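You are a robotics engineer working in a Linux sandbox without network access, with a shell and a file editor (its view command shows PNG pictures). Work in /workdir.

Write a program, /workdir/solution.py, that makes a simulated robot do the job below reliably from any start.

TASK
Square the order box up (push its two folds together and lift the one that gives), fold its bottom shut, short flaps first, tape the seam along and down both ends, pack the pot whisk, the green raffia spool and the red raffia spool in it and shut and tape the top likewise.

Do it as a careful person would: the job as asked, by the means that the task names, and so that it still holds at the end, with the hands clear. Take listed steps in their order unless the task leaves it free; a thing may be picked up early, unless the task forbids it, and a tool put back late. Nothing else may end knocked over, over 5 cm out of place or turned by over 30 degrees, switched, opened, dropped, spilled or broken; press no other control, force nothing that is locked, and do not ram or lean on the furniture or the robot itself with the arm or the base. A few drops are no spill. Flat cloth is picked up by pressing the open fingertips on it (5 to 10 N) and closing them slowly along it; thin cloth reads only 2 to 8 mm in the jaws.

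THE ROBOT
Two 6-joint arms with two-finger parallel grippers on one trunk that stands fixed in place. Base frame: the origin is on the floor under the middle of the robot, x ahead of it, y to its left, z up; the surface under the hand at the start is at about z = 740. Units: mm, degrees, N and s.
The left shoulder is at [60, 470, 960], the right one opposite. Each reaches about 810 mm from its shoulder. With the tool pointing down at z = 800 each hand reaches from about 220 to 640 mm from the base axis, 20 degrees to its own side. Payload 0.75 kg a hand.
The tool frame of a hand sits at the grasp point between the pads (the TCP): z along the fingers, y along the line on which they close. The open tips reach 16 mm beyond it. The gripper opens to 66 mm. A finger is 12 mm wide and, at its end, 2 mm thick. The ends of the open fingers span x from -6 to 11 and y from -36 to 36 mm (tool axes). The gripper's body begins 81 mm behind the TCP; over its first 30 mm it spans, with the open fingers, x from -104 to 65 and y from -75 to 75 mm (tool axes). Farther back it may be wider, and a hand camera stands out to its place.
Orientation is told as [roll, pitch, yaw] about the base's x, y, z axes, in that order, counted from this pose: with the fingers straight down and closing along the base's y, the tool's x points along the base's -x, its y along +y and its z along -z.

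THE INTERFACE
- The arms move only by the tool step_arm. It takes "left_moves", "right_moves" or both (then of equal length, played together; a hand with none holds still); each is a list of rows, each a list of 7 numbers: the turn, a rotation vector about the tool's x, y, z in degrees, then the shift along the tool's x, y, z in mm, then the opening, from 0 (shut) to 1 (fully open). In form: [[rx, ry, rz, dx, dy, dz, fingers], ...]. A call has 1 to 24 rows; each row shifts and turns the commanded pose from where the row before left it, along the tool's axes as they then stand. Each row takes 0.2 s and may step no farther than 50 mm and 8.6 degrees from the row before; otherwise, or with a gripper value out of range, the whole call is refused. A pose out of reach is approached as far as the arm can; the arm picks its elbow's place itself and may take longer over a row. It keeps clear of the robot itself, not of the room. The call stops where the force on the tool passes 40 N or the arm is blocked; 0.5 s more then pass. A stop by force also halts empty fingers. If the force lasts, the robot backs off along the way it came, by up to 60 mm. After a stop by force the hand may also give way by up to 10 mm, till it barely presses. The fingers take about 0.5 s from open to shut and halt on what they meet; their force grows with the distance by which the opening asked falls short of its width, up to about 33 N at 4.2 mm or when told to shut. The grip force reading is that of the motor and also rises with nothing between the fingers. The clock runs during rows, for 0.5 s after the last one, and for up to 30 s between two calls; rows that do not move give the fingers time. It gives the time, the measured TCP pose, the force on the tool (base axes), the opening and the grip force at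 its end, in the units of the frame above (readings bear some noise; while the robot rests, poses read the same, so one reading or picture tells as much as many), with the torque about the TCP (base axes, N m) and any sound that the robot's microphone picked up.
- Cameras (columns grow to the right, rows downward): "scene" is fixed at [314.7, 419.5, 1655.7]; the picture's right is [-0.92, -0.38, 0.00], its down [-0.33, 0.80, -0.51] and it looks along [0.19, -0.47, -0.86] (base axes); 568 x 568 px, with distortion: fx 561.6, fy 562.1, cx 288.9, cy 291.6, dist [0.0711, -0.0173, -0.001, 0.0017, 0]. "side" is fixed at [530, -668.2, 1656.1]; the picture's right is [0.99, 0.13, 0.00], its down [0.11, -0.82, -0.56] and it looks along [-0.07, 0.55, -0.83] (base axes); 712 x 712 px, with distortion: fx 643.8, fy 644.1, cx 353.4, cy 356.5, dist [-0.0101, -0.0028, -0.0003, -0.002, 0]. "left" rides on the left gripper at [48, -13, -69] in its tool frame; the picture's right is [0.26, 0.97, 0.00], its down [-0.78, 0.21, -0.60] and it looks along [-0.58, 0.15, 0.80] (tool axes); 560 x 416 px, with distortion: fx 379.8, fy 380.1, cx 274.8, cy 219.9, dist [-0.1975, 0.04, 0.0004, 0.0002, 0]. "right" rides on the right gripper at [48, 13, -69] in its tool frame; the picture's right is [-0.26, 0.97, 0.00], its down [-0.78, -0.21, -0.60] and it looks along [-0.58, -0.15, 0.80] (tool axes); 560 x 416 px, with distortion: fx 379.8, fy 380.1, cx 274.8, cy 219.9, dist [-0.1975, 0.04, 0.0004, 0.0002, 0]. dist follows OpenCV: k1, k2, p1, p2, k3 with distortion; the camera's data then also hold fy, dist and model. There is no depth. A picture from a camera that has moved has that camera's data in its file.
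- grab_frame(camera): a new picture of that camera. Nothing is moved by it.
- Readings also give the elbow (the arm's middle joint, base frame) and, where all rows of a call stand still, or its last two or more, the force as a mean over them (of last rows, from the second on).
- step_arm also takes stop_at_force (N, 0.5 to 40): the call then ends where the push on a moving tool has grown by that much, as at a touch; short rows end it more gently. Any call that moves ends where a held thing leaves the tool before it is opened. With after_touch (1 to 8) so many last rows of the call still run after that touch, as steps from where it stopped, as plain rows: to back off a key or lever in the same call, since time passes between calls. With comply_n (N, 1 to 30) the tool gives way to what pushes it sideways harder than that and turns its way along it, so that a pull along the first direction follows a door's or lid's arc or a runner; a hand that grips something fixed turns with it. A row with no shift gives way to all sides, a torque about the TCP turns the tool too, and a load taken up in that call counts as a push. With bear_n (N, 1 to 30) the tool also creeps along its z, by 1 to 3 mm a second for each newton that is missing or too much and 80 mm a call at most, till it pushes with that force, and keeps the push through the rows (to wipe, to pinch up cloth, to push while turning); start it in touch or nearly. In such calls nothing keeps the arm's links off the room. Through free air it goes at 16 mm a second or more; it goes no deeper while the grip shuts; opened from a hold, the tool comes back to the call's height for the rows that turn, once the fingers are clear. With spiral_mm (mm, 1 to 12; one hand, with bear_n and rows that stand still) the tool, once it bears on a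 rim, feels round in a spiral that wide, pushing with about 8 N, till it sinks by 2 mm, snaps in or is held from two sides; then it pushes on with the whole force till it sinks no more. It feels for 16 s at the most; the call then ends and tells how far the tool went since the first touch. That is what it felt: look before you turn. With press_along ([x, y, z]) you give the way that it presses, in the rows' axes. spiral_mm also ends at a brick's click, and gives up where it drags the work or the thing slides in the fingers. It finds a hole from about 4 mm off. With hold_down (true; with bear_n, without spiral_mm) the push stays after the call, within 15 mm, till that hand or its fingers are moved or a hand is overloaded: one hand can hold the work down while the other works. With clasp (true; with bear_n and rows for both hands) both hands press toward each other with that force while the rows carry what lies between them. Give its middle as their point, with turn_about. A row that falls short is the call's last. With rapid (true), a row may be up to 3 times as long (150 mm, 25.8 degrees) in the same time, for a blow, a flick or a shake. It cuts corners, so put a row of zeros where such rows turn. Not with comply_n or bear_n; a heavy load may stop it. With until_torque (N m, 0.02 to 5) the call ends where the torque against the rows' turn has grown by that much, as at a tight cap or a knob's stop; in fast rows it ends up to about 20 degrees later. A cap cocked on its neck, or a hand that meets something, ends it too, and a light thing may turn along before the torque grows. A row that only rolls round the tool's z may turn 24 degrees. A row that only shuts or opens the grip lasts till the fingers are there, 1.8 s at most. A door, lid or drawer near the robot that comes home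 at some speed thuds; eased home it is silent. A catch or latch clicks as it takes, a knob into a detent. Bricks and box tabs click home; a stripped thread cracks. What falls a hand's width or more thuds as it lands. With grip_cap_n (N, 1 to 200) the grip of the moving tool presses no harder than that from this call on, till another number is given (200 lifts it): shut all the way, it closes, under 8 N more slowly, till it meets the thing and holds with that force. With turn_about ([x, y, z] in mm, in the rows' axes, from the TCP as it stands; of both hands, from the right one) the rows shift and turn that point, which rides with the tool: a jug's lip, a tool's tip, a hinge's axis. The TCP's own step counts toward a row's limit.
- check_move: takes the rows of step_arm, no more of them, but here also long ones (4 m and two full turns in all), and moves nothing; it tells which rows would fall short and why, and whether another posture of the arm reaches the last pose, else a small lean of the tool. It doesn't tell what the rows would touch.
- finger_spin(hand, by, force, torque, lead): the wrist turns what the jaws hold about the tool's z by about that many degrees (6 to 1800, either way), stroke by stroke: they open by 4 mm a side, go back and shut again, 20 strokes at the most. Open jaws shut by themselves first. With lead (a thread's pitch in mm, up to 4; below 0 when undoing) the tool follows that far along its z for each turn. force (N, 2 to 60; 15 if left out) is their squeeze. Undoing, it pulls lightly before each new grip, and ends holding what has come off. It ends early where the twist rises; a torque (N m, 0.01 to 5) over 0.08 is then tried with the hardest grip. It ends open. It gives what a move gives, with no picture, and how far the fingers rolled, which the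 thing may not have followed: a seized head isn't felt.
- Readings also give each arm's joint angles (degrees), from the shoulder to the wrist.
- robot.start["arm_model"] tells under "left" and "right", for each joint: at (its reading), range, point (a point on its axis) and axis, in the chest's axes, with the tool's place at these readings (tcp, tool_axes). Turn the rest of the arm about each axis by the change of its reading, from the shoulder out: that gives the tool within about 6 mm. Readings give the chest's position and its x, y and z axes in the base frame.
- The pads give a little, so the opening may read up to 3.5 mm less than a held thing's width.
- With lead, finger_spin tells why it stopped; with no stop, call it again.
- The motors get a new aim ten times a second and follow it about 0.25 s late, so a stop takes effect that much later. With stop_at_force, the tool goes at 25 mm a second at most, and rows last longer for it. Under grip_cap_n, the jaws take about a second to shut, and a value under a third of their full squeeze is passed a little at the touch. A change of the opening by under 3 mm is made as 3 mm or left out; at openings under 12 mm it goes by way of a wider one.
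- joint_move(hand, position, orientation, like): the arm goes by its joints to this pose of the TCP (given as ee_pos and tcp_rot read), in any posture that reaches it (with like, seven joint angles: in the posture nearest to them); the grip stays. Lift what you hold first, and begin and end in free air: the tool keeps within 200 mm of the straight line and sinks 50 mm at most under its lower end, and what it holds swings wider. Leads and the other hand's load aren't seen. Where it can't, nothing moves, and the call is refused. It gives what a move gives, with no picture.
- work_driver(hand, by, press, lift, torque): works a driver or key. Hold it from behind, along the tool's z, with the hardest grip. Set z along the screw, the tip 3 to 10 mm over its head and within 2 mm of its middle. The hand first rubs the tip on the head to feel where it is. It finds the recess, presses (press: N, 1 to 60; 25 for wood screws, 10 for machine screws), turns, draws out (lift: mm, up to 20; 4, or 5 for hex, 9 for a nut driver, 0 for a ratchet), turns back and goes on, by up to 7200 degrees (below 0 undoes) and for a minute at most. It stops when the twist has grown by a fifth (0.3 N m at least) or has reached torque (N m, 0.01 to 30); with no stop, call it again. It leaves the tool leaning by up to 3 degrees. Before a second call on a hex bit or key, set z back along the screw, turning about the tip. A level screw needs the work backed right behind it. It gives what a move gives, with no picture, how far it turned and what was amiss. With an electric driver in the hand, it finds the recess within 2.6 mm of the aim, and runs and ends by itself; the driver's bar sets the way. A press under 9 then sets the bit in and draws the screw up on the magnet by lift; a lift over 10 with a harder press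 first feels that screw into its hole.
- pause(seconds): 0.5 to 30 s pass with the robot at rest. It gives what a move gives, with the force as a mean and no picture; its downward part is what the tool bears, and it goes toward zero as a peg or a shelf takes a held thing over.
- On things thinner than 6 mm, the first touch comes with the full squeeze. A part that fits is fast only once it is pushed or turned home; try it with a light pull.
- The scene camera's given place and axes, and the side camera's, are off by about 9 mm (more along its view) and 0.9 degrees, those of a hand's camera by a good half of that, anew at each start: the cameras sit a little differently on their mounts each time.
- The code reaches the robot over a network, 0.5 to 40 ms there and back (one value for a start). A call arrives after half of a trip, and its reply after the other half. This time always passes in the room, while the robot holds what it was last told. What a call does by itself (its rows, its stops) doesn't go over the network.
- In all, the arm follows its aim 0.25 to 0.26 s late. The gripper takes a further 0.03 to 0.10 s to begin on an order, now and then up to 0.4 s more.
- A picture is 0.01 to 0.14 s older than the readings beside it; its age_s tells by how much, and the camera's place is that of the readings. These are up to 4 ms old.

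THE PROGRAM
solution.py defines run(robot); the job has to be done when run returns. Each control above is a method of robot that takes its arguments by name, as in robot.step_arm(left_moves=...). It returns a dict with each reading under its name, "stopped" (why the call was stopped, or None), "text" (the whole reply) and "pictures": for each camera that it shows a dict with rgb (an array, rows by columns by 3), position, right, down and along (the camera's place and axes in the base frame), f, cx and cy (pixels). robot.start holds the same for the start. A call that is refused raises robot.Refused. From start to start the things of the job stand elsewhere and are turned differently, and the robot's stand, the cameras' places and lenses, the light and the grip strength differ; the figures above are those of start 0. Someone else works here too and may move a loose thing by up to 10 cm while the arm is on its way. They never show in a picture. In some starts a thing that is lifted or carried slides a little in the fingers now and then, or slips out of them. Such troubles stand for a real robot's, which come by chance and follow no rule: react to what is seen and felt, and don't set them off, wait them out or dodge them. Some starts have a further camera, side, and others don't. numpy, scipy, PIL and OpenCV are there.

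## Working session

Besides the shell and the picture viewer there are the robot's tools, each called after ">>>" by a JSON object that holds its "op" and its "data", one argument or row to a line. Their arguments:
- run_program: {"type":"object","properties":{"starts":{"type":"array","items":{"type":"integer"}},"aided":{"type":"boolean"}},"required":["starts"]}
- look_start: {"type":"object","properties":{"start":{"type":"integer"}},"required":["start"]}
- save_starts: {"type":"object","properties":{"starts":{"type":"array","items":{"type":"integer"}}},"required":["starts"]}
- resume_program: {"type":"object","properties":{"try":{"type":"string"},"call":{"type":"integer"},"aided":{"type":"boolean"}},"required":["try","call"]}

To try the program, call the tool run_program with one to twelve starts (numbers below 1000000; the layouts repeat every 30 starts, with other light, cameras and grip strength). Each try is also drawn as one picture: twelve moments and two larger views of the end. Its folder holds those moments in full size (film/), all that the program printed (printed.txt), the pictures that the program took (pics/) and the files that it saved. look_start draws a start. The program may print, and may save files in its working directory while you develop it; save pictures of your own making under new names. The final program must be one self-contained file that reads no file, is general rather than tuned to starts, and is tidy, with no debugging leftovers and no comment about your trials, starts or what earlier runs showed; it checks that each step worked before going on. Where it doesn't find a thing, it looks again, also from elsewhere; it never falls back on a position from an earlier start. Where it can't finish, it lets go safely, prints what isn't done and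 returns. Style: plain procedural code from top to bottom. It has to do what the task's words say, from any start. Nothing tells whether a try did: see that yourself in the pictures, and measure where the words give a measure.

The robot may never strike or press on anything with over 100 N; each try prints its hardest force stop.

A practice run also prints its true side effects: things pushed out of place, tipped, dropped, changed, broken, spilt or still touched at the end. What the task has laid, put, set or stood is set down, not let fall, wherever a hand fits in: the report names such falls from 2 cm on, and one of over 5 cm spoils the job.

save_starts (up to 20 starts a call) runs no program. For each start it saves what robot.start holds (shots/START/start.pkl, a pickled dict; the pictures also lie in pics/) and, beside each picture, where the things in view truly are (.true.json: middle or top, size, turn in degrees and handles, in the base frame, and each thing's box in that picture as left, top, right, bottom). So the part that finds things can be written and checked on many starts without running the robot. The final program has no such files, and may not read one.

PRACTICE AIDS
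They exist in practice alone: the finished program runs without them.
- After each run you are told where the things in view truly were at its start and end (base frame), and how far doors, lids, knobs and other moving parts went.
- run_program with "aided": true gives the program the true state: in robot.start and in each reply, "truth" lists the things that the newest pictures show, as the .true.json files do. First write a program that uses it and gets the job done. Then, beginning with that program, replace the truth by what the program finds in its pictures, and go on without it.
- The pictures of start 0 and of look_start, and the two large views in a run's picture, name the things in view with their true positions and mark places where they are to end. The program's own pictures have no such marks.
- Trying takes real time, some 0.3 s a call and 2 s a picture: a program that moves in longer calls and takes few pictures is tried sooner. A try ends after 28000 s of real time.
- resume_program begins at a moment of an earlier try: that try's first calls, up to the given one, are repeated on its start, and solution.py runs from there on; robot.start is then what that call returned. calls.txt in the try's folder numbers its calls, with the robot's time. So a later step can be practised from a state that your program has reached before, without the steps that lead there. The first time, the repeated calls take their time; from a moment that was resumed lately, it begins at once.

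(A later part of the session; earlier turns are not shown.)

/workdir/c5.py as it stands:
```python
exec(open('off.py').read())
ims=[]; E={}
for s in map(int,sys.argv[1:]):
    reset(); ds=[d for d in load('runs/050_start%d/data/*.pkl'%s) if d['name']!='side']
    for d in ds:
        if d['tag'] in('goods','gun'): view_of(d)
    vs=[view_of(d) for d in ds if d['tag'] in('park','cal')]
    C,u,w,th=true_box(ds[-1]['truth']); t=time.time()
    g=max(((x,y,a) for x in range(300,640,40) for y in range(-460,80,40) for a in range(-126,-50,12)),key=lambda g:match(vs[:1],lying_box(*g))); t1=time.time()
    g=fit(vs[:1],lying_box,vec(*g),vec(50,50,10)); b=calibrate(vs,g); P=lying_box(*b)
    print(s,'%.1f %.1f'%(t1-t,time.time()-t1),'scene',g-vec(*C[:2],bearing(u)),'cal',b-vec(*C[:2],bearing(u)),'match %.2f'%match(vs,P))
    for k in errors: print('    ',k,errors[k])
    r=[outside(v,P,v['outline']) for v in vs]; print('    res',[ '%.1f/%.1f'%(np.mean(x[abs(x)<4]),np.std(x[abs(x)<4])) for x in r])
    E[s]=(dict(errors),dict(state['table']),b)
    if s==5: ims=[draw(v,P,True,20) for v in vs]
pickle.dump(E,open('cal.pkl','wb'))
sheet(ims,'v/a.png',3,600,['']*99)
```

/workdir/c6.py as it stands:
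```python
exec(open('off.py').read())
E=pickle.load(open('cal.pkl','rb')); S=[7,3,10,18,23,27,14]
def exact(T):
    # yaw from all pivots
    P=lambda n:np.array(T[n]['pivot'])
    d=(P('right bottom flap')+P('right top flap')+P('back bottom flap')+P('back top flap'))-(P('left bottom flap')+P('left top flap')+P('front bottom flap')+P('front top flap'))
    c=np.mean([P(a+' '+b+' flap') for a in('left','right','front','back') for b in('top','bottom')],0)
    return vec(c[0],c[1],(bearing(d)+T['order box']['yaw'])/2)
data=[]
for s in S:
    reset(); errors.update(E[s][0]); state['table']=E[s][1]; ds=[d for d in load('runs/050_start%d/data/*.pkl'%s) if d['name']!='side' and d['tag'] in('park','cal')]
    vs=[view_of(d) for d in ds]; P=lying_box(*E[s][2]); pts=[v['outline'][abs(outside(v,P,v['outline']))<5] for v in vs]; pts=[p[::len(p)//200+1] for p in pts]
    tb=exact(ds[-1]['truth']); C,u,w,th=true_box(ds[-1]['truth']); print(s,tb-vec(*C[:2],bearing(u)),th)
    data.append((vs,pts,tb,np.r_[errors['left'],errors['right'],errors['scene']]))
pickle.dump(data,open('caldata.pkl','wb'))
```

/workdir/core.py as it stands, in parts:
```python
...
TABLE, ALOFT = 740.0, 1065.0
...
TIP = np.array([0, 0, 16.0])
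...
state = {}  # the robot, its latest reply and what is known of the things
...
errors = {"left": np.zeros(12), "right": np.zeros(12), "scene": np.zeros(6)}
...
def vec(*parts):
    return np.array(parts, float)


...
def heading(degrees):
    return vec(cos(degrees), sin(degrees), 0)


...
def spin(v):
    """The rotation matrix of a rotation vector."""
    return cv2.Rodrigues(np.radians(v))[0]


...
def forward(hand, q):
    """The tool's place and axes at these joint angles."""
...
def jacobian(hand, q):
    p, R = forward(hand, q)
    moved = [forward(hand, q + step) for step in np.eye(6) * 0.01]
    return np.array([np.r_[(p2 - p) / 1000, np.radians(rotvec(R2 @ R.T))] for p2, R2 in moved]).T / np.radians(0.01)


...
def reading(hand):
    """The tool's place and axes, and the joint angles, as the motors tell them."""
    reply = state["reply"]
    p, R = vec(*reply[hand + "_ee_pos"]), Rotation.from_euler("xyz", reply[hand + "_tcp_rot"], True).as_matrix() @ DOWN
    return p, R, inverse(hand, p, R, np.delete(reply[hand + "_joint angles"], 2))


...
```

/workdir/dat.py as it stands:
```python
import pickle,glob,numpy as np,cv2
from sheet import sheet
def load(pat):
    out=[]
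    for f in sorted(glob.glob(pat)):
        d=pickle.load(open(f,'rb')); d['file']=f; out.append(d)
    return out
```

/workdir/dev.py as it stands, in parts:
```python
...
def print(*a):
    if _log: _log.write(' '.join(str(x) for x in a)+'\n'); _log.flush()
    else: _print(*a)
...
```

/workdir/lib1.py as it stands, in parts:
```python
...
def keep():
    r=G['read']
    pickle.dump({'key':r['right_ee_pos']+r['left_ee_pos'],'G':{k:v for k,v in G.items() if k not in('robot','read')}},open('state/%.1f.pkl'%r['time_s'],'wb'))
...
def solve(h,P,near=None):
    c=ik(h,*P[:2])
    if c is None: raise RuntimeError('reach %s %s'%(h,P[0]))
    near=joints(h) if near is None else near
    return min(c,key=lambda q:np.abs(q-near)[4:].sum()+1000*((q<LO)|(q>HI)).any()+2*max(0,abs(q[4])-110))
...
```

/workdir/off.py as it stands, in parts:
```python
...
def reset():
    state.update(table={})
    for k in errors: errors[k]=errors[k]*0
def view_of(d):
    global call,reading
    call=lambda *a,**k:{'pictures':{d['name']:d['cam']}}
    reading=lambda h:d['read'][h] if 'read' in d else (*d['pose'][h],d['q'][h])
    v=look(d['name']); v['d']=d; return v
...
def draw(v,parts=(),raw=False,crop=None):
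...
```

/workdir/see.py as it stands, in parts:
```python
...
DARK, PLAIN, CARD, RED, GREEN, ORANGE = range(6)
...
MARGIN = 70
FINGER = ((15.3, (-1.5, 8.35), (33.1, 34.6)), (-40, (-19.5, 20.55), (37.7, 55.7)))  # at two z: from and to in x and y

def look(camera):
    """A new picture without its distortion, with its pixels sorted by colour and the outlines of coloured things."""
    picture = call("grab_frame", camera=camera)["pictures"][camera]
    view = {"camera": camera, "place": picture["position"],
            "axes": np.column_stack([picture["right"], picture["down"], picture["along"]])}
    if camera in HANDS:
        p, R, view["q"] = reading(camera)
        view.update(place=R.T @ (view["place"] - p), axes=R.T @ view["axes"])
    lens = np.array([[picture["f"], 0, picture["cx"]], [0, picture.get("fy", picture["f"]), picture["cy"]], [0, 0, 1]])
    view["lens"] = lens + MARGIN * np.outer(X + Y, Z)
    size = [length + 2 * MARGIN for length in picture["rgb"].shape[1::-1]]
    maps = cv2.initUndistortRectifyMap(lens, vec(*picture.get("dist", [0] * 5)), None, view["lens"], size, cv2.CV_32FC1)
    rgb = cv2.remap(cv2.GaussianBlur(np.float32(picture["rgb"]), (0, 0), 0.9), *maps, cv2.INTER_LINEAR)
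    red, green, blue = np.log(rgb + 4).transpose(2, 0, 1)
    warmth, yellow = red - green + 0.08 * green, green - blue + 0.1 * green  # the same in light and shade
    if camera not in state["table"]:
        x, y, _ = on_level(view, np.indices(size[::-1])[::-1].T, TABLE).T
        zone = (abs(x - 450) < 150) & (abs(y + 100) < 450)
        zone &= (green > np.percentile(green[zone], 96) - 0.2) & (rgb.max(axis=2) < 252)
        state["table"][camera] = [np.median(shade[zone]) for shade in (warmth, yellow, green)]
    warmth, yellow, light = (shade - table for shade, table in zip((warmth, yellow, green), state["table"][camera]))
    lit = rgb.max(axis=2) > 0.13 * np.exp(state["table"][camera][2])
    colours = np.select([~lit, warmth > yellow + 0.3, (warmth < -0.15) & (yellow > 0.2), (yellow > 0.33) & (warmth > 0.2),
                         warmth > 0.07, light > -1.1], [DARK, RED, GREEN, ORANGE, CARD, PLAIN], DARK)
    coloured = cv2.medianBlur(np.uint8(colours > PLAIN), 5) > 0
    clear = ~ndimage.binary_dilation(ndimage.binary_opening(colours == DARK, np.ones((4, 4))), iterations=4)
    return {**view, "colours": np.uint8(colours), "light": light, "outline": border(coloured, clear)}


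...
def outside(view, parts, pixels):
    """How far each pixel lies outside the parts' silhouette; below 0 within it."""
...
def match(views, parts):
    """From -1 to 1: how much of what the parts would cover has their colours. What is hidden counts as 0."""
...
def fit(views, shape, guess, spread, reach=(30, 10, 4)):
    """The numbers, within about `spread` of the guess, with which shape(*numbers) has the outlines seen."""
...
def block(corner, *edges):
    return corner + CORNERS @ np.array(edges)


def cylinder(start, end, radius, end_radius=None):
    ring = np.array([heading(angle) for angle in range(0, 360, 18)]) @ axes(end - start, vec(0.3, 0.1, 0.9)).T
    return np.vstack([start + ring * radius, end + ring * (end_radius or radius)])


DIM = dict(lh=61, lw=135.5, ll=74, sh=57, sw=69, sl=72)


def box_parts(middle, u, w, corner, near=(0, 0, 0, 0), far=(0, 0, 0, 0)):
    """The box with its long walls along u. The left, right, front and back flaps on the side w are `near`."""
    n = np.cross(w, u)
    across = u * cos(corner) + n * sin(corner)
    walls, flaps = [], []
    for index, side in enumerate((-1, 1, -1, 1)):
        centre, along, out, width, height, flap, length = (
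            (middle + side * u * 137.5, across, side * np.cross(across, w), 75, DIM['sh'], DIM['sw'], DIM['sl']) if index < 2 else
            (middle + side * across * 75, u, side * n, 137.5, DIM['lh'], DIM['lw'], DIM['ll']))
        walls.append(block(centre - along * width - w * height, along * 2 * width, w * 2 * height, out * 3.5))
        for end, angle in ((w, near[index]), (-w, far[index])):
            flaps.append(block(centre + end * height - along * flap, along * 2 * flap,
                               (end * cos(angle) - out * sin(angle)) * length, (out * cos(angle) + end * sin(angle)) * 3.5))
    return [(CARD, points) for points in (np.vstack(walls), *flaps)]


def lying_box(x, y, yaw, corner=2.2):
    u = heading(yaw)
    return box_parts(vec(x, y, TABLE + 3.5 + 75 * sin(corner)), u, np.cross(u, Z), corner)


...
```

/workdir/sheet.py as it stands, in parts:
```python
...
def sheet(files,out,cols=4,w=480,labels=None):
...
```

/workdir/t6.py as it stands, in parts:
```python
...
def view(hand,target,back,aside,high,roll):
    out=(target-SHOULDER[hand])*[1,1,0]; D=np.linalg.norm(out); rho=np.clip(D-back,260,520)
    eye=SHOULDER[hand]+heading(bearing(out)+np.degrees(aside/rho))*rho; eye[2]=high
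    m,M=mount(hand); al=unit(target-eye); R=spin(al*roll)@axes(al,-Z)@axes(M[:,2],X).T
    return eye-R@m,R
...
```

View /workdir/v/a.png

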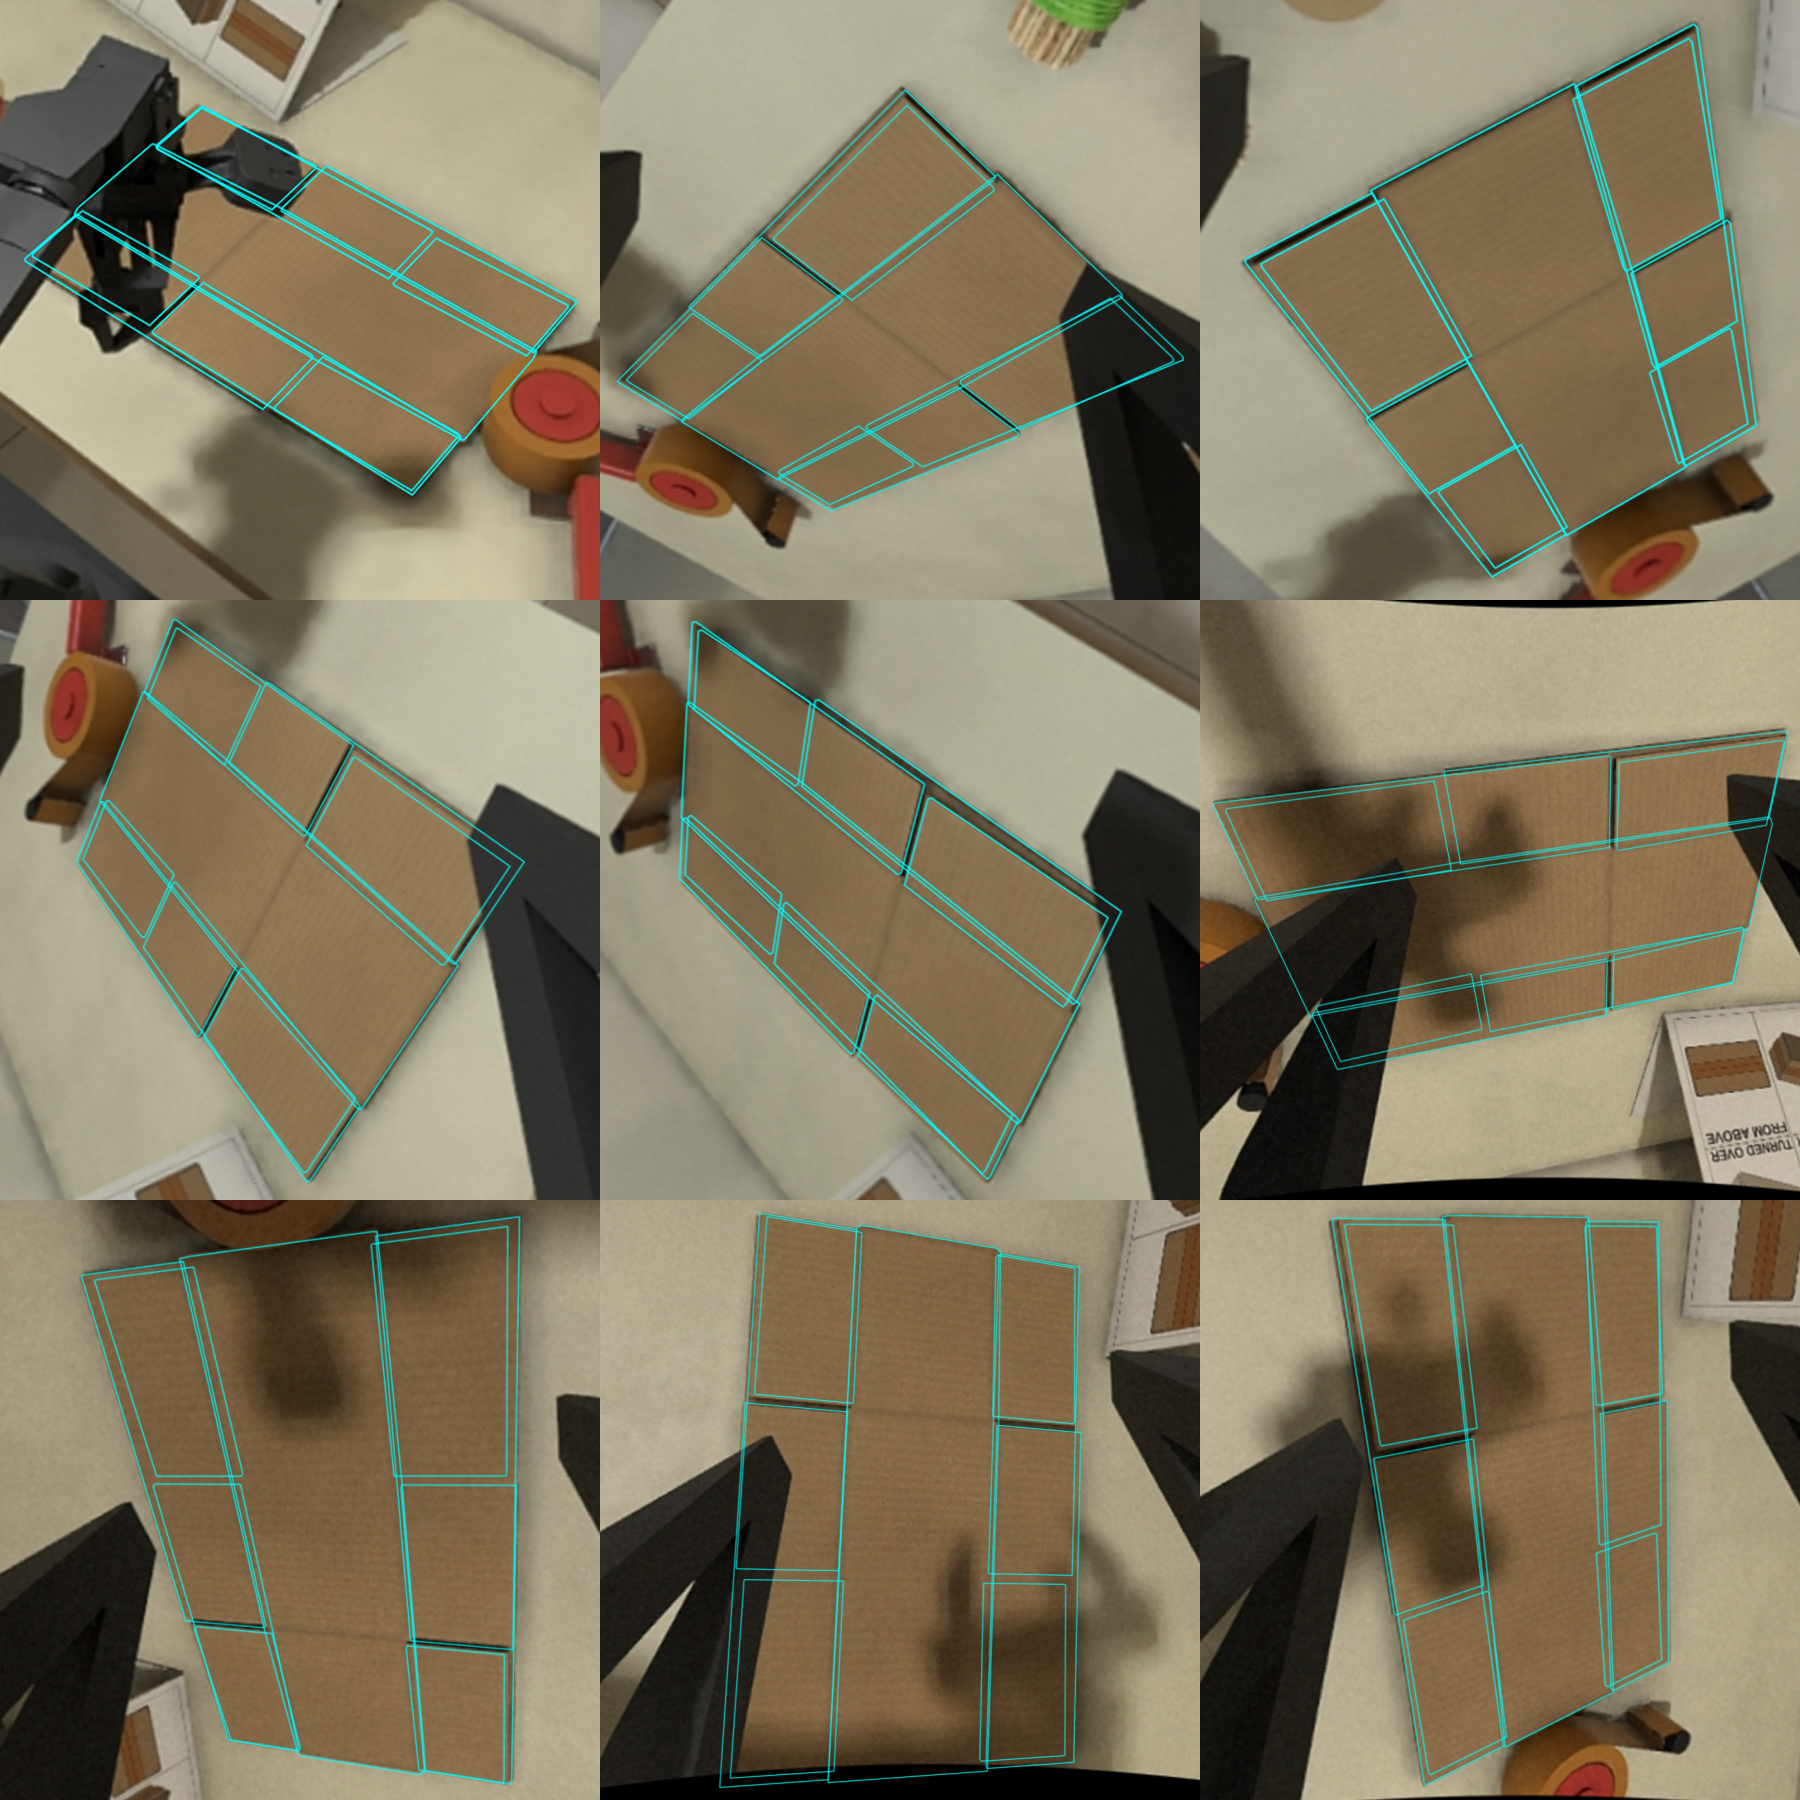

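```bash
cd /workdir && sed -i 's/S=\[7,3,10,18,23,27,14\]/S=[7,3,5,10,18,23,27,14]/; s/vs=\[view_of(d) for d in ds\];/vs=[view_of(d) for d in ds]; vs+=[own_fingers([v for v in vs if v["camera"]==h]) for h in HANDS];/; s/^    data.append/    for v in vs: [v.pop(k) for k in("d","light","colours")]\n    data.append/' c6.py && python3 c6.py >/dev/null && cat > c7.py <<'E'
exec(open('off.py').read())
np.set_printoptions(precision=2)
data=pickle.load(open('caldata.pkl','rb'))
hand=[4,3,6,.35,.35,.35,1,.7,.7,2.5,1.7,2.5]; SP=vec(.3,.3,.2,*hand,*hand,9,9,9,1,1,1)
names=['ll','lw','sl','du','dv','long','dz','grow','k1','k2','k3','k4','fx','fz','fa','fw','th']; GS=vec(3,3,3,3,3,3,3,2,1,1,1,1,3,3,2,1,1)*np.array([n in sys.argv[1:] for n in names])
def grav(h,q):
    p,R=forward(h,q); J=jacobian(h,q); t=J.T@np.r_[-Z,np.cross(-R[:,2]*0.1,-Z)]
    return vec(t[1]/.5,t[2]/.3,t[3]/.1,t[4]/.1)
for vs,*_ in data:
    for v in vs:
        if 'q' in v: v['q0']=v['q']; v['g']=grav(v['camera'],v['q'])
        if 'parts' in v: v['p0']=v['parts']
def one(g,x,d):
    vs,pts,tb,_=d; G=dict(zip(names,g*GS)); DIM.update(ll=74+G['ll'],lw=135.5+G['lw'],sl=72+G['sl']); y=x*SP
    errors['left'],errors['right'],errors['scene']=np.split(y[3:],(12,24)); b=tb+y[:3]; u=heading(b[2]); c=vec(*b[:2],0)
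    P=[(k,p+u*G['du']+np.cross(Z,u)*G['dv']+Z*G['dz']+np.outer((p-c)@u/212,u)*G['long']) for k,p in lying_box(*b,2.2+G['th'])]
    r=[]
    for v,p in zip(vs,pts):
        if 'q' in v: v['q']=v['q0']+np.r_[0,v['g']*[G['k%d'%i] for i in(1,2,3,4)],0]
        if 'parts' in v: v['parts']=[(k,(q-TIP)@spin(Y*G['fa']).T*(1+G['fw']/33)+TIP+vec(G['fx'],0,G['fz'])) for k,q in v['p0']]
        r.append(outside(v,P,p)-G['grow']*('parts' not in v))
    return np.concatenate(r)
g=np.zeros(len(names)); xs=[np.r_[0,0,0,d[3]]/SP for d in data]; ng=len(g)
for it in range(14):
    H=np.eye(ng); b=g.copy(); keep=[]; cost=g@g; k=max(1,8-2*it)
    for x,d in zip(xs,data):
        r=one(g,x,d); cost+=x@x+.09*np.log1p(r**2).sum(); w=.3/np.sqrt(1+(r/k)**2)
        Jg=np.array([(one(g+e*1e-3,x,d)-r)/1e-3*w if s else r*0 for e,s in zip(np.eye(ng),GS)]).T; Jx=np.array([(one(g,x+e*1e-3,d)-r)/1e-3*w for e in np.eye(33)]).T; r=r*w
        A=np.linalg.inv(Jx.T@Jx+np.eye(33)); bx=Jx.T@r+x; H+=Jg.T@Jg-Jg.T@Jx@A@Jx.T@Jg; b+=Jg.T@r-Jg.T@Jx@A@bx; keep.append((A,Jx,Jg,bx))
    dg=-np.linalg.solve(H,b); g=g+dg
    xs=[x-A@(bx+Jx.T@Jg@dg) for x,(A,Jx,Jg,bx) in zip(xs,keep)]
print('cost %.0f'%cost,' '.join('%s %.2f±%.2f'%(n,a,b) for n,a,b,s in zip(names,g*GS,np.sqrt(np.diag(np.linalg.inv(H)))*GS,GS) if s))
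Y_=np.array(xs)*SP; np.set_printoptions(precision=1); A=np.vstack([Y_[:,3:15],Y_[:,15:27]]); print(' mean',A.mean(0),'\n std ',A.std(0),'\n 7R  ',Y_[0,15:27],'scene',Y_[:,27:].std(0))
pickle.dump(Y_,open('calY.pkl','wb'))
E
(python3 c7.py > o1.txt; python3 c7.py ll lw du dv long dz grow k1 k2 k3 k4 fx fz fa fw th >> o1.txt) & python3 c7.py ll lw long grow fx fz fa fw th k1 k2 k3 k4; python3 c7.py ll lw du dv long dz grow fx fz fa fw th; wait; cat o1.txt
```

```text
cost 567 {'ll': '1.52±0.33', 'lw': '-1.62±0.15', 'long': '0.99±0.42', 'grow': '-0.93±0.21', 'k1': '0.08±0.17', 'k2': '0.36±0.16', 'k3': '0.29±0.08', 'k4': '0.02±0.10'}
 mean [-0.1 -0.4  0.5  0.   0.  -0.  -0.2  0.  -0.4  0.3  0.2  0.1] 
 std  [3.7 1.9 4.  0.2 0.2 0.2 0.7 0.5 0.7 2.1 1.4 2.3] 
 7R   [-2.2 -0.3  0.3  0.1 -0.3 -0.2  1.1  0.5 -1.2 -4.3  1.5  1.8] scene [3.8 7.8 2.6 0.3 0.5 0.2]
cost 543 {'ll': '0.04±0.28', 'lw': '-1.62±0.15', 'du': '3.91±0.68', 'dv': '-1.67±0.86', 'long': '-0.71±0.37', 'dz': '3.13±0.73', 'grow': '-0.33±0.19'}
 mean [-0.7 -0.4 -0.  -0.1 -0.  -0.  -0.1  0.2 -0.2  0.2  0.2  0.2] 
 std  [3.4 1.8 3.9 0.2 0.2 0.2 0.7 0.5 0.7 2.2 1.3 2.3] 
 7R   [-1.4 -0.1 -1.8  0.  -0.4 -0.3  1.   0.4 -0.4 -4.5  1.3  1.8] scene [3.9 7.8 2.7 0.3 0.4 0.2]
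cost 660 {}
 mean [ 0.2 -0.2 -0.8 -0.   0.  -0.  -0.2  0.3 -0.1  0.3  0.1  0.1] 
 std  [3.8 1.7 3.7 0.2 0.2 0.1 0.7 0.6 0.7 2.2 1.4 2.2] 
 7R   [-2.1  0.  -1.6  0.1 -0.4 -0.3  1.2  1.  -1.  -4.4  1.4  1.9] scene [4.1 9.5 2.4 0.3 0.5 0.2]
cost 621 {'ll': '0.80±0.35', 'lw': '-1.47±0.15', 'du': '4.07±0.73', 'dv': '-2.37±0.89', 'long': '0.16±0.45', 'dz': '1.08±1.07', 'grow': '-0.68±0.21', 'k1': '0.22±0.17', 'k2': '0.36±0.15', 'k3': '0.27±0.10', 'k4': '0.04±0.11'}
 mean [-0.3 -0.4  0.4 -0.  -0.  -0.  -0.1 -0.1 -0.4  0.2  0.2  0.3] 
 std  [3.5 1.9 4.  0.2 0.2 0.1 0.7 0.5 0.7 2.2 1.4 2.3] 
 7R   [-1.  -0.  -1.6  0.1 -0.4 -0.3  1.   0.3 -0.8 -4.5  1.4  1.8] scene [3.8 7.8 2.7 0.3 0.4 0.2]Traceback (most recent call last):
  File "/workdir/c6.py", line 13, in <module>
    tb=exact(ds[-1]['truth']); C,u,w,th=true_box(ds[-1]['truth']); print(s,tb-vec(*C[:2],bearing(u)),th)
  File "/workdir/c6.py", line 6, in exact
    d=(P('right bottom flap')+P('right top flap')+P('back bottom flap')+P('back top flap'))-(P('left bottom flap')+P('left top flap')+P('front bottom flap')+P('front top flap'))
                              ~^^^^^^^^^^^^^^^^^^
  File "/workdir/c6.py", line 5, in <lambda>
    P=lambda n:np.array(T[n]['pivot'])
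                        ~^^^
KeyError: 'right top flap'
```

```bash
cd /workdir && sed -i "s/tb=exact(ds\[-1\]\['truth'\]); C,u,w,th=true_box(ds\[-1\]\['truth'\]);/C,u,w,th=true_box(ds[-1]['truth']); tb=exact(ds[-1]['truth']) if s!=5 else vec(*C[:2],bearing(u));/" c6.py && python3 c6.py >/dev/null; cat > c7.py <<'E'
exec(open('off.py').read())
np.set_printoptions(precision=2)
data=pickle.load(open('caldata.pkl','rb'))
hand=[4,3,6,.35,.35,.35,1,.7,.7,2.5,1.7,2.5]; SP=vec(.3,.3,.2,*hand,*hand,9,9,9,1,1,1)
names=['ll','lw','sl','du','dv','long','dz','grow','k1','k2','k3','k4','fx','fz','fa','fw','th']; GS=vec(3,3,3,3,3,3,3,2,1,1,1,1,3,3,2,1,1)*np.array([n in sys.argv[1:] for n in names])
def grav(h,q):
    p,R=forward(h,q); J=jacobian(h,q); t=J.T@np.r_[-Z,np.cross(-R[:,2]*0.1,-Z)]
    return vec(t[1]/.5,t[2]/.3,t[3]/.1,t[4]/.1)
for vs,*_ in data:
    for v in vs:
        if 'q' in v: v['q0']=v['q']; v['g']=grav(v['camera'],v['q'])
        if 'parts' in v: v['p0']=v['parts']
def one(g,x,d):
    vs,pts,tb,_=d; G=dict(zip(names,g*GS)); DIM.update(ll=74+G['ll'],lw=135.5+G['lw'],sl=72+G['sl']); y=x*SP
    errors['left'],errors['right'],errors['scene']=np.split(y[3:],(12,24)); b=tb+y[:3]; u=heading(b[2]); c=vec(*b[:2],0)
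    P=[(k,p+u*G['du']+np.cross(Z,u)*G['dv']+Z*G['dz']+np.outer((p-c)@u/212,u)*G['long']) for k,p in lying_box(*b,2.2+G['th'])]
    r=[]
    for v,p in zip(vs,pts):
        if 'q' in v: v['q']=v['q0']+np.r_[0,v['g']*[G['k%d'%i] for i in(1,2,3,4)],0]
        if 'parts' in v: v['parts']=[(k,(q-TIP)@spin(Y*G['fa']).T*(1+G['fw']/33)+TIP+vec(G['fx'],0,G['fz'])) for k,q in v['p0']]
        r.append(outside(v,P,p)-G['grow']*('parts' not in v))
    return np.concatenate(r)
g=np.zeros(len(names)); xs=[np.r_[0,0,0,d[3]]/SP for d in data]; ng=len(g)
for it in range(14):
    H=np.eye(ng); b=g.copy(); keep=[]; cost=g@g; k=max(1,8-2*it)
    for x,d in zip(xs,data):
        r=one(g,x,d); cost+=x@x+.09*np.log1p(r**2).sum(); w=.3/np.sqrt(1+(r/k)**2)
        Jg=np.array([(one(g+e*1e-3,x,d)-r)/1e-3*w if s else r*0 for e,s in zip(np.eye(ng),GS)]).T; Jx=np.array([(one(g,x+e*1e-3,d)-r)/1e-3*w for e in np.eye(33)]).T; r=r*w
        A=np.linalg.inv(Jx.T@Jx+np.eye(33)); bx=Jx.T@r+x; H+=Jg.T@Jg-Jg.T@Jx@A@Jx.T@Jg; b+=Jg.T@r-Jg.T@Jx@A@bx; keep.append((A,Jx,Jg,bx))
    dg=-np.linalg.solve(H,b); g=g+dg
    xs=[x-A@(bx+Jx.T@Jg@dg) for x,(A,Jx,Jg,bx) in zip(xs,keep)]
print('cost %.0f'%cost,' '.join('%s %.2f±%.2f'%(n,a,b) for n,a,b,s in zip(names,g*GS,np.sqrt(np.diag(np.linalg.inv(H)))*GS,GS) if s))
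Y_=np.array(xs)*SP; np.set_printoptions(precision=1); A=np.vstack([Y_[:,3:15],Y_[:,15:27]]); print(' mean',A.mean(0),'\n std ',A.std(0),'\n 7R  ',Y_[0,15:27],'scene',Y_[:,27:].std(0))
pickle.dump(Y_,open('calY.pkl','wb'))
E
(python3 c7.py > o1.txt; python3 c7.py ll lw du dv long dz grow k1 k2 k3 k4 fx fz fa fw th >> o1.txt) & python3 c7.py ll lw long grow fx fz fa fw th k1 k2 k3 k4; python3 c7.py ll lw du dv long dz grow fx fz fa fw th; wait; cat o1.txt
```

```text
cost 681 ll 1.99±0.37 lw -1.67±0.14 long 1.35±0.50 grow -1.16±0.19 k1 -0.12±0.14 k2 0.04±0.14 k3 0.45±0.07 k4 0.34±0.09 fx 2.20±0.72 fz -0.65±1.21 fa 0.07±0.14 fw -0.92±0.50 th -0.67±0.10
 mean [-0.2  0.4  1.2  0.  -0.   0.1 -0.1  0.1  0.1  0.3 -0.1 -0. ] 
 std  [3.4 2.4 5.9 0.2 0.2 0.2 0.7 0.6 0.7 2.1 1.4 2.2] 
 7R   [ 0.6  0.7  0.2 -0.1 -0.3 -0.   1.3  1.1 -1.  -4.4  1.3  2. ] scene [3.6 7.  2.3 0.3 0.5 0.3]
cost 663 ll -0.15±0.29 lw -1.71±0.14 du 2.14±0.44 dv -2.25±0.66 long -1.12±0.40 dz 4.22±0.63 grow -0.32±0.16 fx 1.00±0.74 fz -1.84±1.22 fa -0.08±0.14 fw -0.80±0.52 th -0.40±0.11
 mean [-1.   0.4 -0.2 -0.1 -0.1  0.1  0.   0.1 -0.   0.2  0.   0. ] 
 std  [3.4 2.4 5.9 0.2 0.2 0.2 0.7 0.6 0.6 2.1 1.4 2.2] 
 7R   [-0.3  0.9 -1.4 -0.2 -0.4 -0.1  1.3  0.7 -0.6 -4.5  1.3  2. ] scene [3.7 7.1 2.9 0.3 0.4 0.2]
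cost 859 
 mean [-1.1  0.5 -0.6  0.  -0.1  0.1 -0.2  0.   0.2  0.3 -0.2 -0.1] 
 std  [3.5 2.6 6.1 0.3 0.2 0.2 0.7 0.7 0.7 2.1 1.4 2.2] 
 7R   [-0.3  1.4 -1.6 -0.1 -0.5 -0.1  1.2  1.3 -1.1 -4.4  1.4  1.9] scene [4.1 8.9 2.2 0.3 0.5 0.2]
cost 653 ll 0.76±0.34 lw -1.66±0.14 du 2.37±0.45 dv -1.74±0.69 long -0.06±0.46 dz 1.91±1.02 grow -0.67±0.18 k1 -0.09±0.15 k2 -0.09±0.16 k3 0.33±0.09 k4 0.31±0.10 fx 1.60±0.76 fz -0.73±1.29 fa -0.01±0.14 fw -0.84±0.53 th -0.46±0.11
 mean [-0.6  0.4  1.  -0.  -0.1  0.1 -0.   0.1  0.1  0.2 -0.   0.1] 
 std  [3.4 2.4 5.9 0.2 0.2 0.2 0.7 0.6 0.6 2.1 1.4 2.2] 
 7R   [ 0.2  0.8 -0.2 -0.1 -0.4 -0.1  1.2  0.7 -0.6 -4.5  1.3  2. ] scene [3.7 7.  2.6 0.3 0.5 0.2]
```

```bash
cd /workdir && python3 - <<'E'
s=open('see.py').read()
s=s.replace("FINGER = ((15.3, (-1.5, 8.35), (33.1, 34.6)), (-40, (-19.5, 20.55), (37.7, 55.7)))","FINGER = ((14.7, (0.1, 9.7), (32.3, 33.7)), (-39.2, (-17.4, 21.6), (36.7, 54.3)))")
s=s.replace("""DIM = dict(lh=61, lw=135.5, ll=74, sh=57, sw=69, sl=72)


""","")
s=s.replace("75, DIM['sh'], DIM['sw'], DIM['sl']","75, 57, 69, 74").replace("137.5, DIM['lh'], DIM['lw'], DIM['ll']","138, 61, 134, 75.5")
s=s.replace("corner=2.2","corner=1.6")
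s=s.replace('''        p, R, view["q"] = reading(camera)
        view.update(place=R.T @ (view["place"] - p), axes=R.T @ view["axes"])
''','''        p, R, q = reading(camera)
        sag = 0.38 * (np.cross(Z, R[:, 2]) @ jacobian(camera, q)[3:]) * [0, 0, 0, 1, 1, 0]
        view.update(place=R.T @ (view["place"] - p), axes=R.T @ view["axes"], q=q + sag)
''')
s=s.replace('''    coloured = cv2.medianBlur(np.uint8(colours > PLAIN), 5) > 0
''','''    coloured = ndimage.binary_dilation(cv2.medianBlur(np.uint8(colours > PLAIN), 5))
''')
open('see.py','w').write(s)
E
python3 c5.py 7 3 5 10 18 23 27 14 | grep -v "  scene" | cut -c1-130
cat > c10.py <<'E'
exec(open('off.py').read())
E=pickle.load(open('cal.pkl','rb')); ims=[]
exec(open('shapes.py').read())
for s in (7,27,14):
    reset(); errors.update(E[s][0]); state['table']=E[s][1]
    for d in load('runs/050_start%d/data/*.pkl'%s):
        T=d['truth']
        if d['name']=='side' or d['tag'] in('cal','park'): continue
        v=view_of(d); 
        for n in ([d['tag']] if d['tag'] in T else ['pot whisk','red raffia spool'] if d['tag']=='goods' else ['red tape gun']):
            if n not in T or n=='green raffia spool': continue
            x,y,_=T[n]['centre']; a=T[n]['yaw']
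            if 'spool' in n: f=lambda x,y:spool(RED if 'red' in n else GREEN,x,y); g=[x,y]
            elif 'whisk' in n: f=whisk; g=max(([x,y,a+k] for k in(90,-90)),key=lambda g:match([v],f(*g)))
            else: f=lying_gun; g=[x,y,a]
            b=fit([v],f,vec(*g),vec(20,20,10)[:len(g)]); print(s,n,b-g,'%.2f'%match([v],f(*b))); ims.append(draw(v,f(*b),True,25))
sheet(ims[:18],'v/a.png',6,330,['']*99)
E
cat > shapes.py <<'E'
def spool(colour, x, y, yaw=None):
    """A raffia spool that stands, or lies with its axis that way."""
    axis = Z if yaw is None else heading(yaw)
    middle = vec(x, y, TABLE + (28 if yaw is None else 26))
    return [(shade, cylinder(middle + axis * start, middle + axis * end, radius))
            for shade, start, end, radius in ((CARD, -28, -25, 26), (colour, -25, 25, 23.5), (CARD, 25, 28, 26))]


def whisk(x, y, yaw):
    """The pot whisk, with its bound end that way."""
    middle, axis = vec(x, y, TABLE + 24), heading(yaw)
    return [(colour, cylinder(middle + axis * start, middle + axis * end, *radii)) for colour, start, end, *radii in
            ((CARD, -123, 62, 23, 19), (RED, 62, 76, 23), (GREEN, 76, 105, 22), (CARD, 105, 123, 18))]


def gun_parts(origin, R):
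    """The tape gun. Its x points to the nose and its z along the roll's axis."""
    parts = ((ORANGE, cylinder(vec(35, 5, -24), vec(35, 5, 24), 54)), (RED, cylinder(vec(35, 5, 24), vec(35, 5, 26), 36)),
             (RED, block(vec(-153, -28, -15), X * 125, Y * 21.6, Z * 30)),
             (ORANGE, block(vec(142, -41, -24), vec(-75, 88, 0), vec(-1, -1, 0), Z * 48)))
    return [(colour, origin + points @ R.T) for colour, points in parts]


def lying_gun(x, y, yaw):
    return gun_parts(vec(x, y, TABLE + 29), spin(Z * yaw))
E
python3 c10.py
```

```text
7 0.9 4.6 scene [ -0.2 -16.9  -0.8] cal [-4.3 -4.7 -0.6] match 0.93
     left [-6.3 -0.7 19.4 -0.2 -0.3  0.2 -0.9  0.1 -0.8  3.7  1.8  3.6]
     right [ 0.1  0.6 -0.5  0.  -0.2 -0.   1.2  0.1  0.2 -4.5  1.1  2.3]
    res ['-0.2/0.5', '0.2/0.6', '-0.3/0.7', '0.4/0.5', '-0.0/0.9', '0.0/0.8', '0.4/0.7', '0.0/0.8', '-0.3/0.6']
3 0.6 3.7 scene [ -6.9 -13.7   0.1] cal [-1.3 -5.2 -0. ] match 0.92
     left [ 1.7  0.3 -3.8  0.3  0.1 -0.  -0.7 -0.2  0.   3.7 -0.8 -4.4]
     right [-1.6  2.7  3.7 -0.4 -0.2  0.3 -0.5 -0.1  0.2 -0.   0.7 -0.4]
    res ['0.0/0.7', '-0.0/0.7', '-0.1/0.6', '-0.0/0.6', '-0.3/0.9', '-0.0/0.6', '0.2/0.7', '0.2/0.7', '-0.4/0.6']
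5 0.5 4.4 scene [ 33.4 -57.6  -2. ] cal [ 2.  -0.6 -0.5] match 0.92
     left [ 0.5  1.6 -3.4 -0.1 -0.1 -0.2  0.5  0.1  0.3 -1.  -1.7 -0.5]
     right [ 2.1 -2.3 -0.8 -0.1 -0.   0.2 -0.8 -0.2  0.7  2.4 -1.7 -2.9]
    res ['0.2/0.7', '-0.0/0.6', '-0.2/0.7', '-0.0/0.6', '-0.4/1.2', '0.0/0.7', '-0.1/0.5', '-0.1/1.0', '0.3/0.8']
10 0.6 3.4 scene [-16.7  19.    0.2] cal [ 2.4 -0.4 -0.2] match 0.92
     left [ 3.5 -0.5 -8.   0.2  0.2  0.  -0.1 -0.   0.1  0.1 -0.4  1.4]
     right [-1.6  3.  -1.6  0.5  0.   0.1 -0.3 -0.2  0.4  1.  -1.3 -1.2]
    res ['0.0/0.5', '-0.0/0.8', '-0.4/0.7', '-0.1/0.7', '-0.3/1.3', '-0.4/0.9', '-0.0/0.7', '0.4/1.0', '-0.3/1.0']
18 0.7 3.6 scene [ 5.5 16.2 -0.3] cal [ 2.8 -5.1 -0.9] match 0.92
     left [ 2.7 -1.   4.5 -0.   0.4 -0.3  0.9  0.3 -0.2 -0.8 -2.8  4.3]
     right [-0.2 -3.1 -2.1  0.1  0.   0.1 -1.1 -0.3  0.1  1.8  0.4 -1.7]
    res ['-0.2/0.7', '-0.2/0.7', '-0.1/0.9', '0.2/0.7', '-0.3/1.1', '-0.1/0.9', '0.0/0.7', '0.2/1.3', '0.1/0.9']
23 1.0 3.2 scene [-8.9  1.3  0.4] cal [-6.8 -2.6 -0.4] match 0.93
     left [-4.9 -3.   0.7 -0.2 -0.  -0.1 -0.2 -0.  -0.   2.3  0.6 -1.3]
     right [-5.  -2.2  7.4  0.1 -0.1  0.3  0.3 -0.   0.5 -0.7  0.9  1.7]
    res ['0.2/0.4', '0.1/0.6', '-0.1/0.5', '0.0/0.5', '0.1/0.6', '0.1/0.7', '0.3/0.5', '-0.2/0.9', '0.0/0.6']
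27 0.6 3.9 scene [ -1.2 -14.9   0.2] cal [-2.9 -3.8 -0.6] match 0.93
     left [ 5.2  5.1 -1.2  0.   0.2  0.5  0.9  0.4 -0.4 -1.3 -0.6  0. ]
     right [ 1.8  3.   1.4  0.4  0.2  0.3 -0.4 -0.3  0.5  0.6  0.2  1.2]
    res ['-0.3/0.6', '0.1/0.6', '0.0/0.5', '0.1/0.6', '-0.3/1.3', '-0.3/0.8', '0.1/0.7', '0.5/1.1', '-0.4/1.0']
14 0.6 3.2 scene [11.2 -2.3 -0.3] cal [-6.1 -3.4 -0.3] match 0.92
     left [-6.2 -1.7 -0.3  0.2  0.2  0.1  1.1  0.5 -0.1 -1.9 -0.7 -1. ]
     right [-2.3  1.8 -0.3 -0.1  0.2  0.  -0.1 -0.   0.6 -1.4  1.9 -0.9]
    res ['-0.0/0.6', '-0.1/0.9', '0.0/0.7', '-0.3/0.8', '-0.4/0.9', '0.1/0.8', '0.3/0.7', '-0.1/0.8', '-0.3/0.8']
7 pot whisk [-2.7 -4.3 -0.8] 0.66
7 red raffia spool [-1.5 -6.6] 0.83
7 pot whisk [-5.1 -4.9 -0.2] 0.78
7 red raffia spool [-2.3 -4.5] 0.88
7 red tape gun [-5.9 -0.6  1.8] 0.63
7 red tape gun [-6.1 -1.4  1.9] 0.62
27 pot whisk [ 5.2 -2.3  2.2] 0.65
27 red raffia spool [-1.2 -4.1] 0.80
27 pot whisk [-17.6  -4.2  -0.2] 0.73
27 red raffia spool [-2.1 -3.2] 0.78
27 red tape gun [-5.9  1.7  1.6] 0.61
27 red tape gun [-4.   0.7  1.9] 0.64
14 pot whisk [ -2.7 -10.2   2.4] 0.29
14 red raffia spool [-2.5 -3.1] 0.77
14 pot whisk [-9.1 -4.5 -1.9] 0.71
14 red raffia spool [-1.1 -2. ] 0.80
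14 red tape gun [-9.1 -1.6  2.3] 0.65
14 red tape gun [-10.3  -1.5   1.2] 0.60
```

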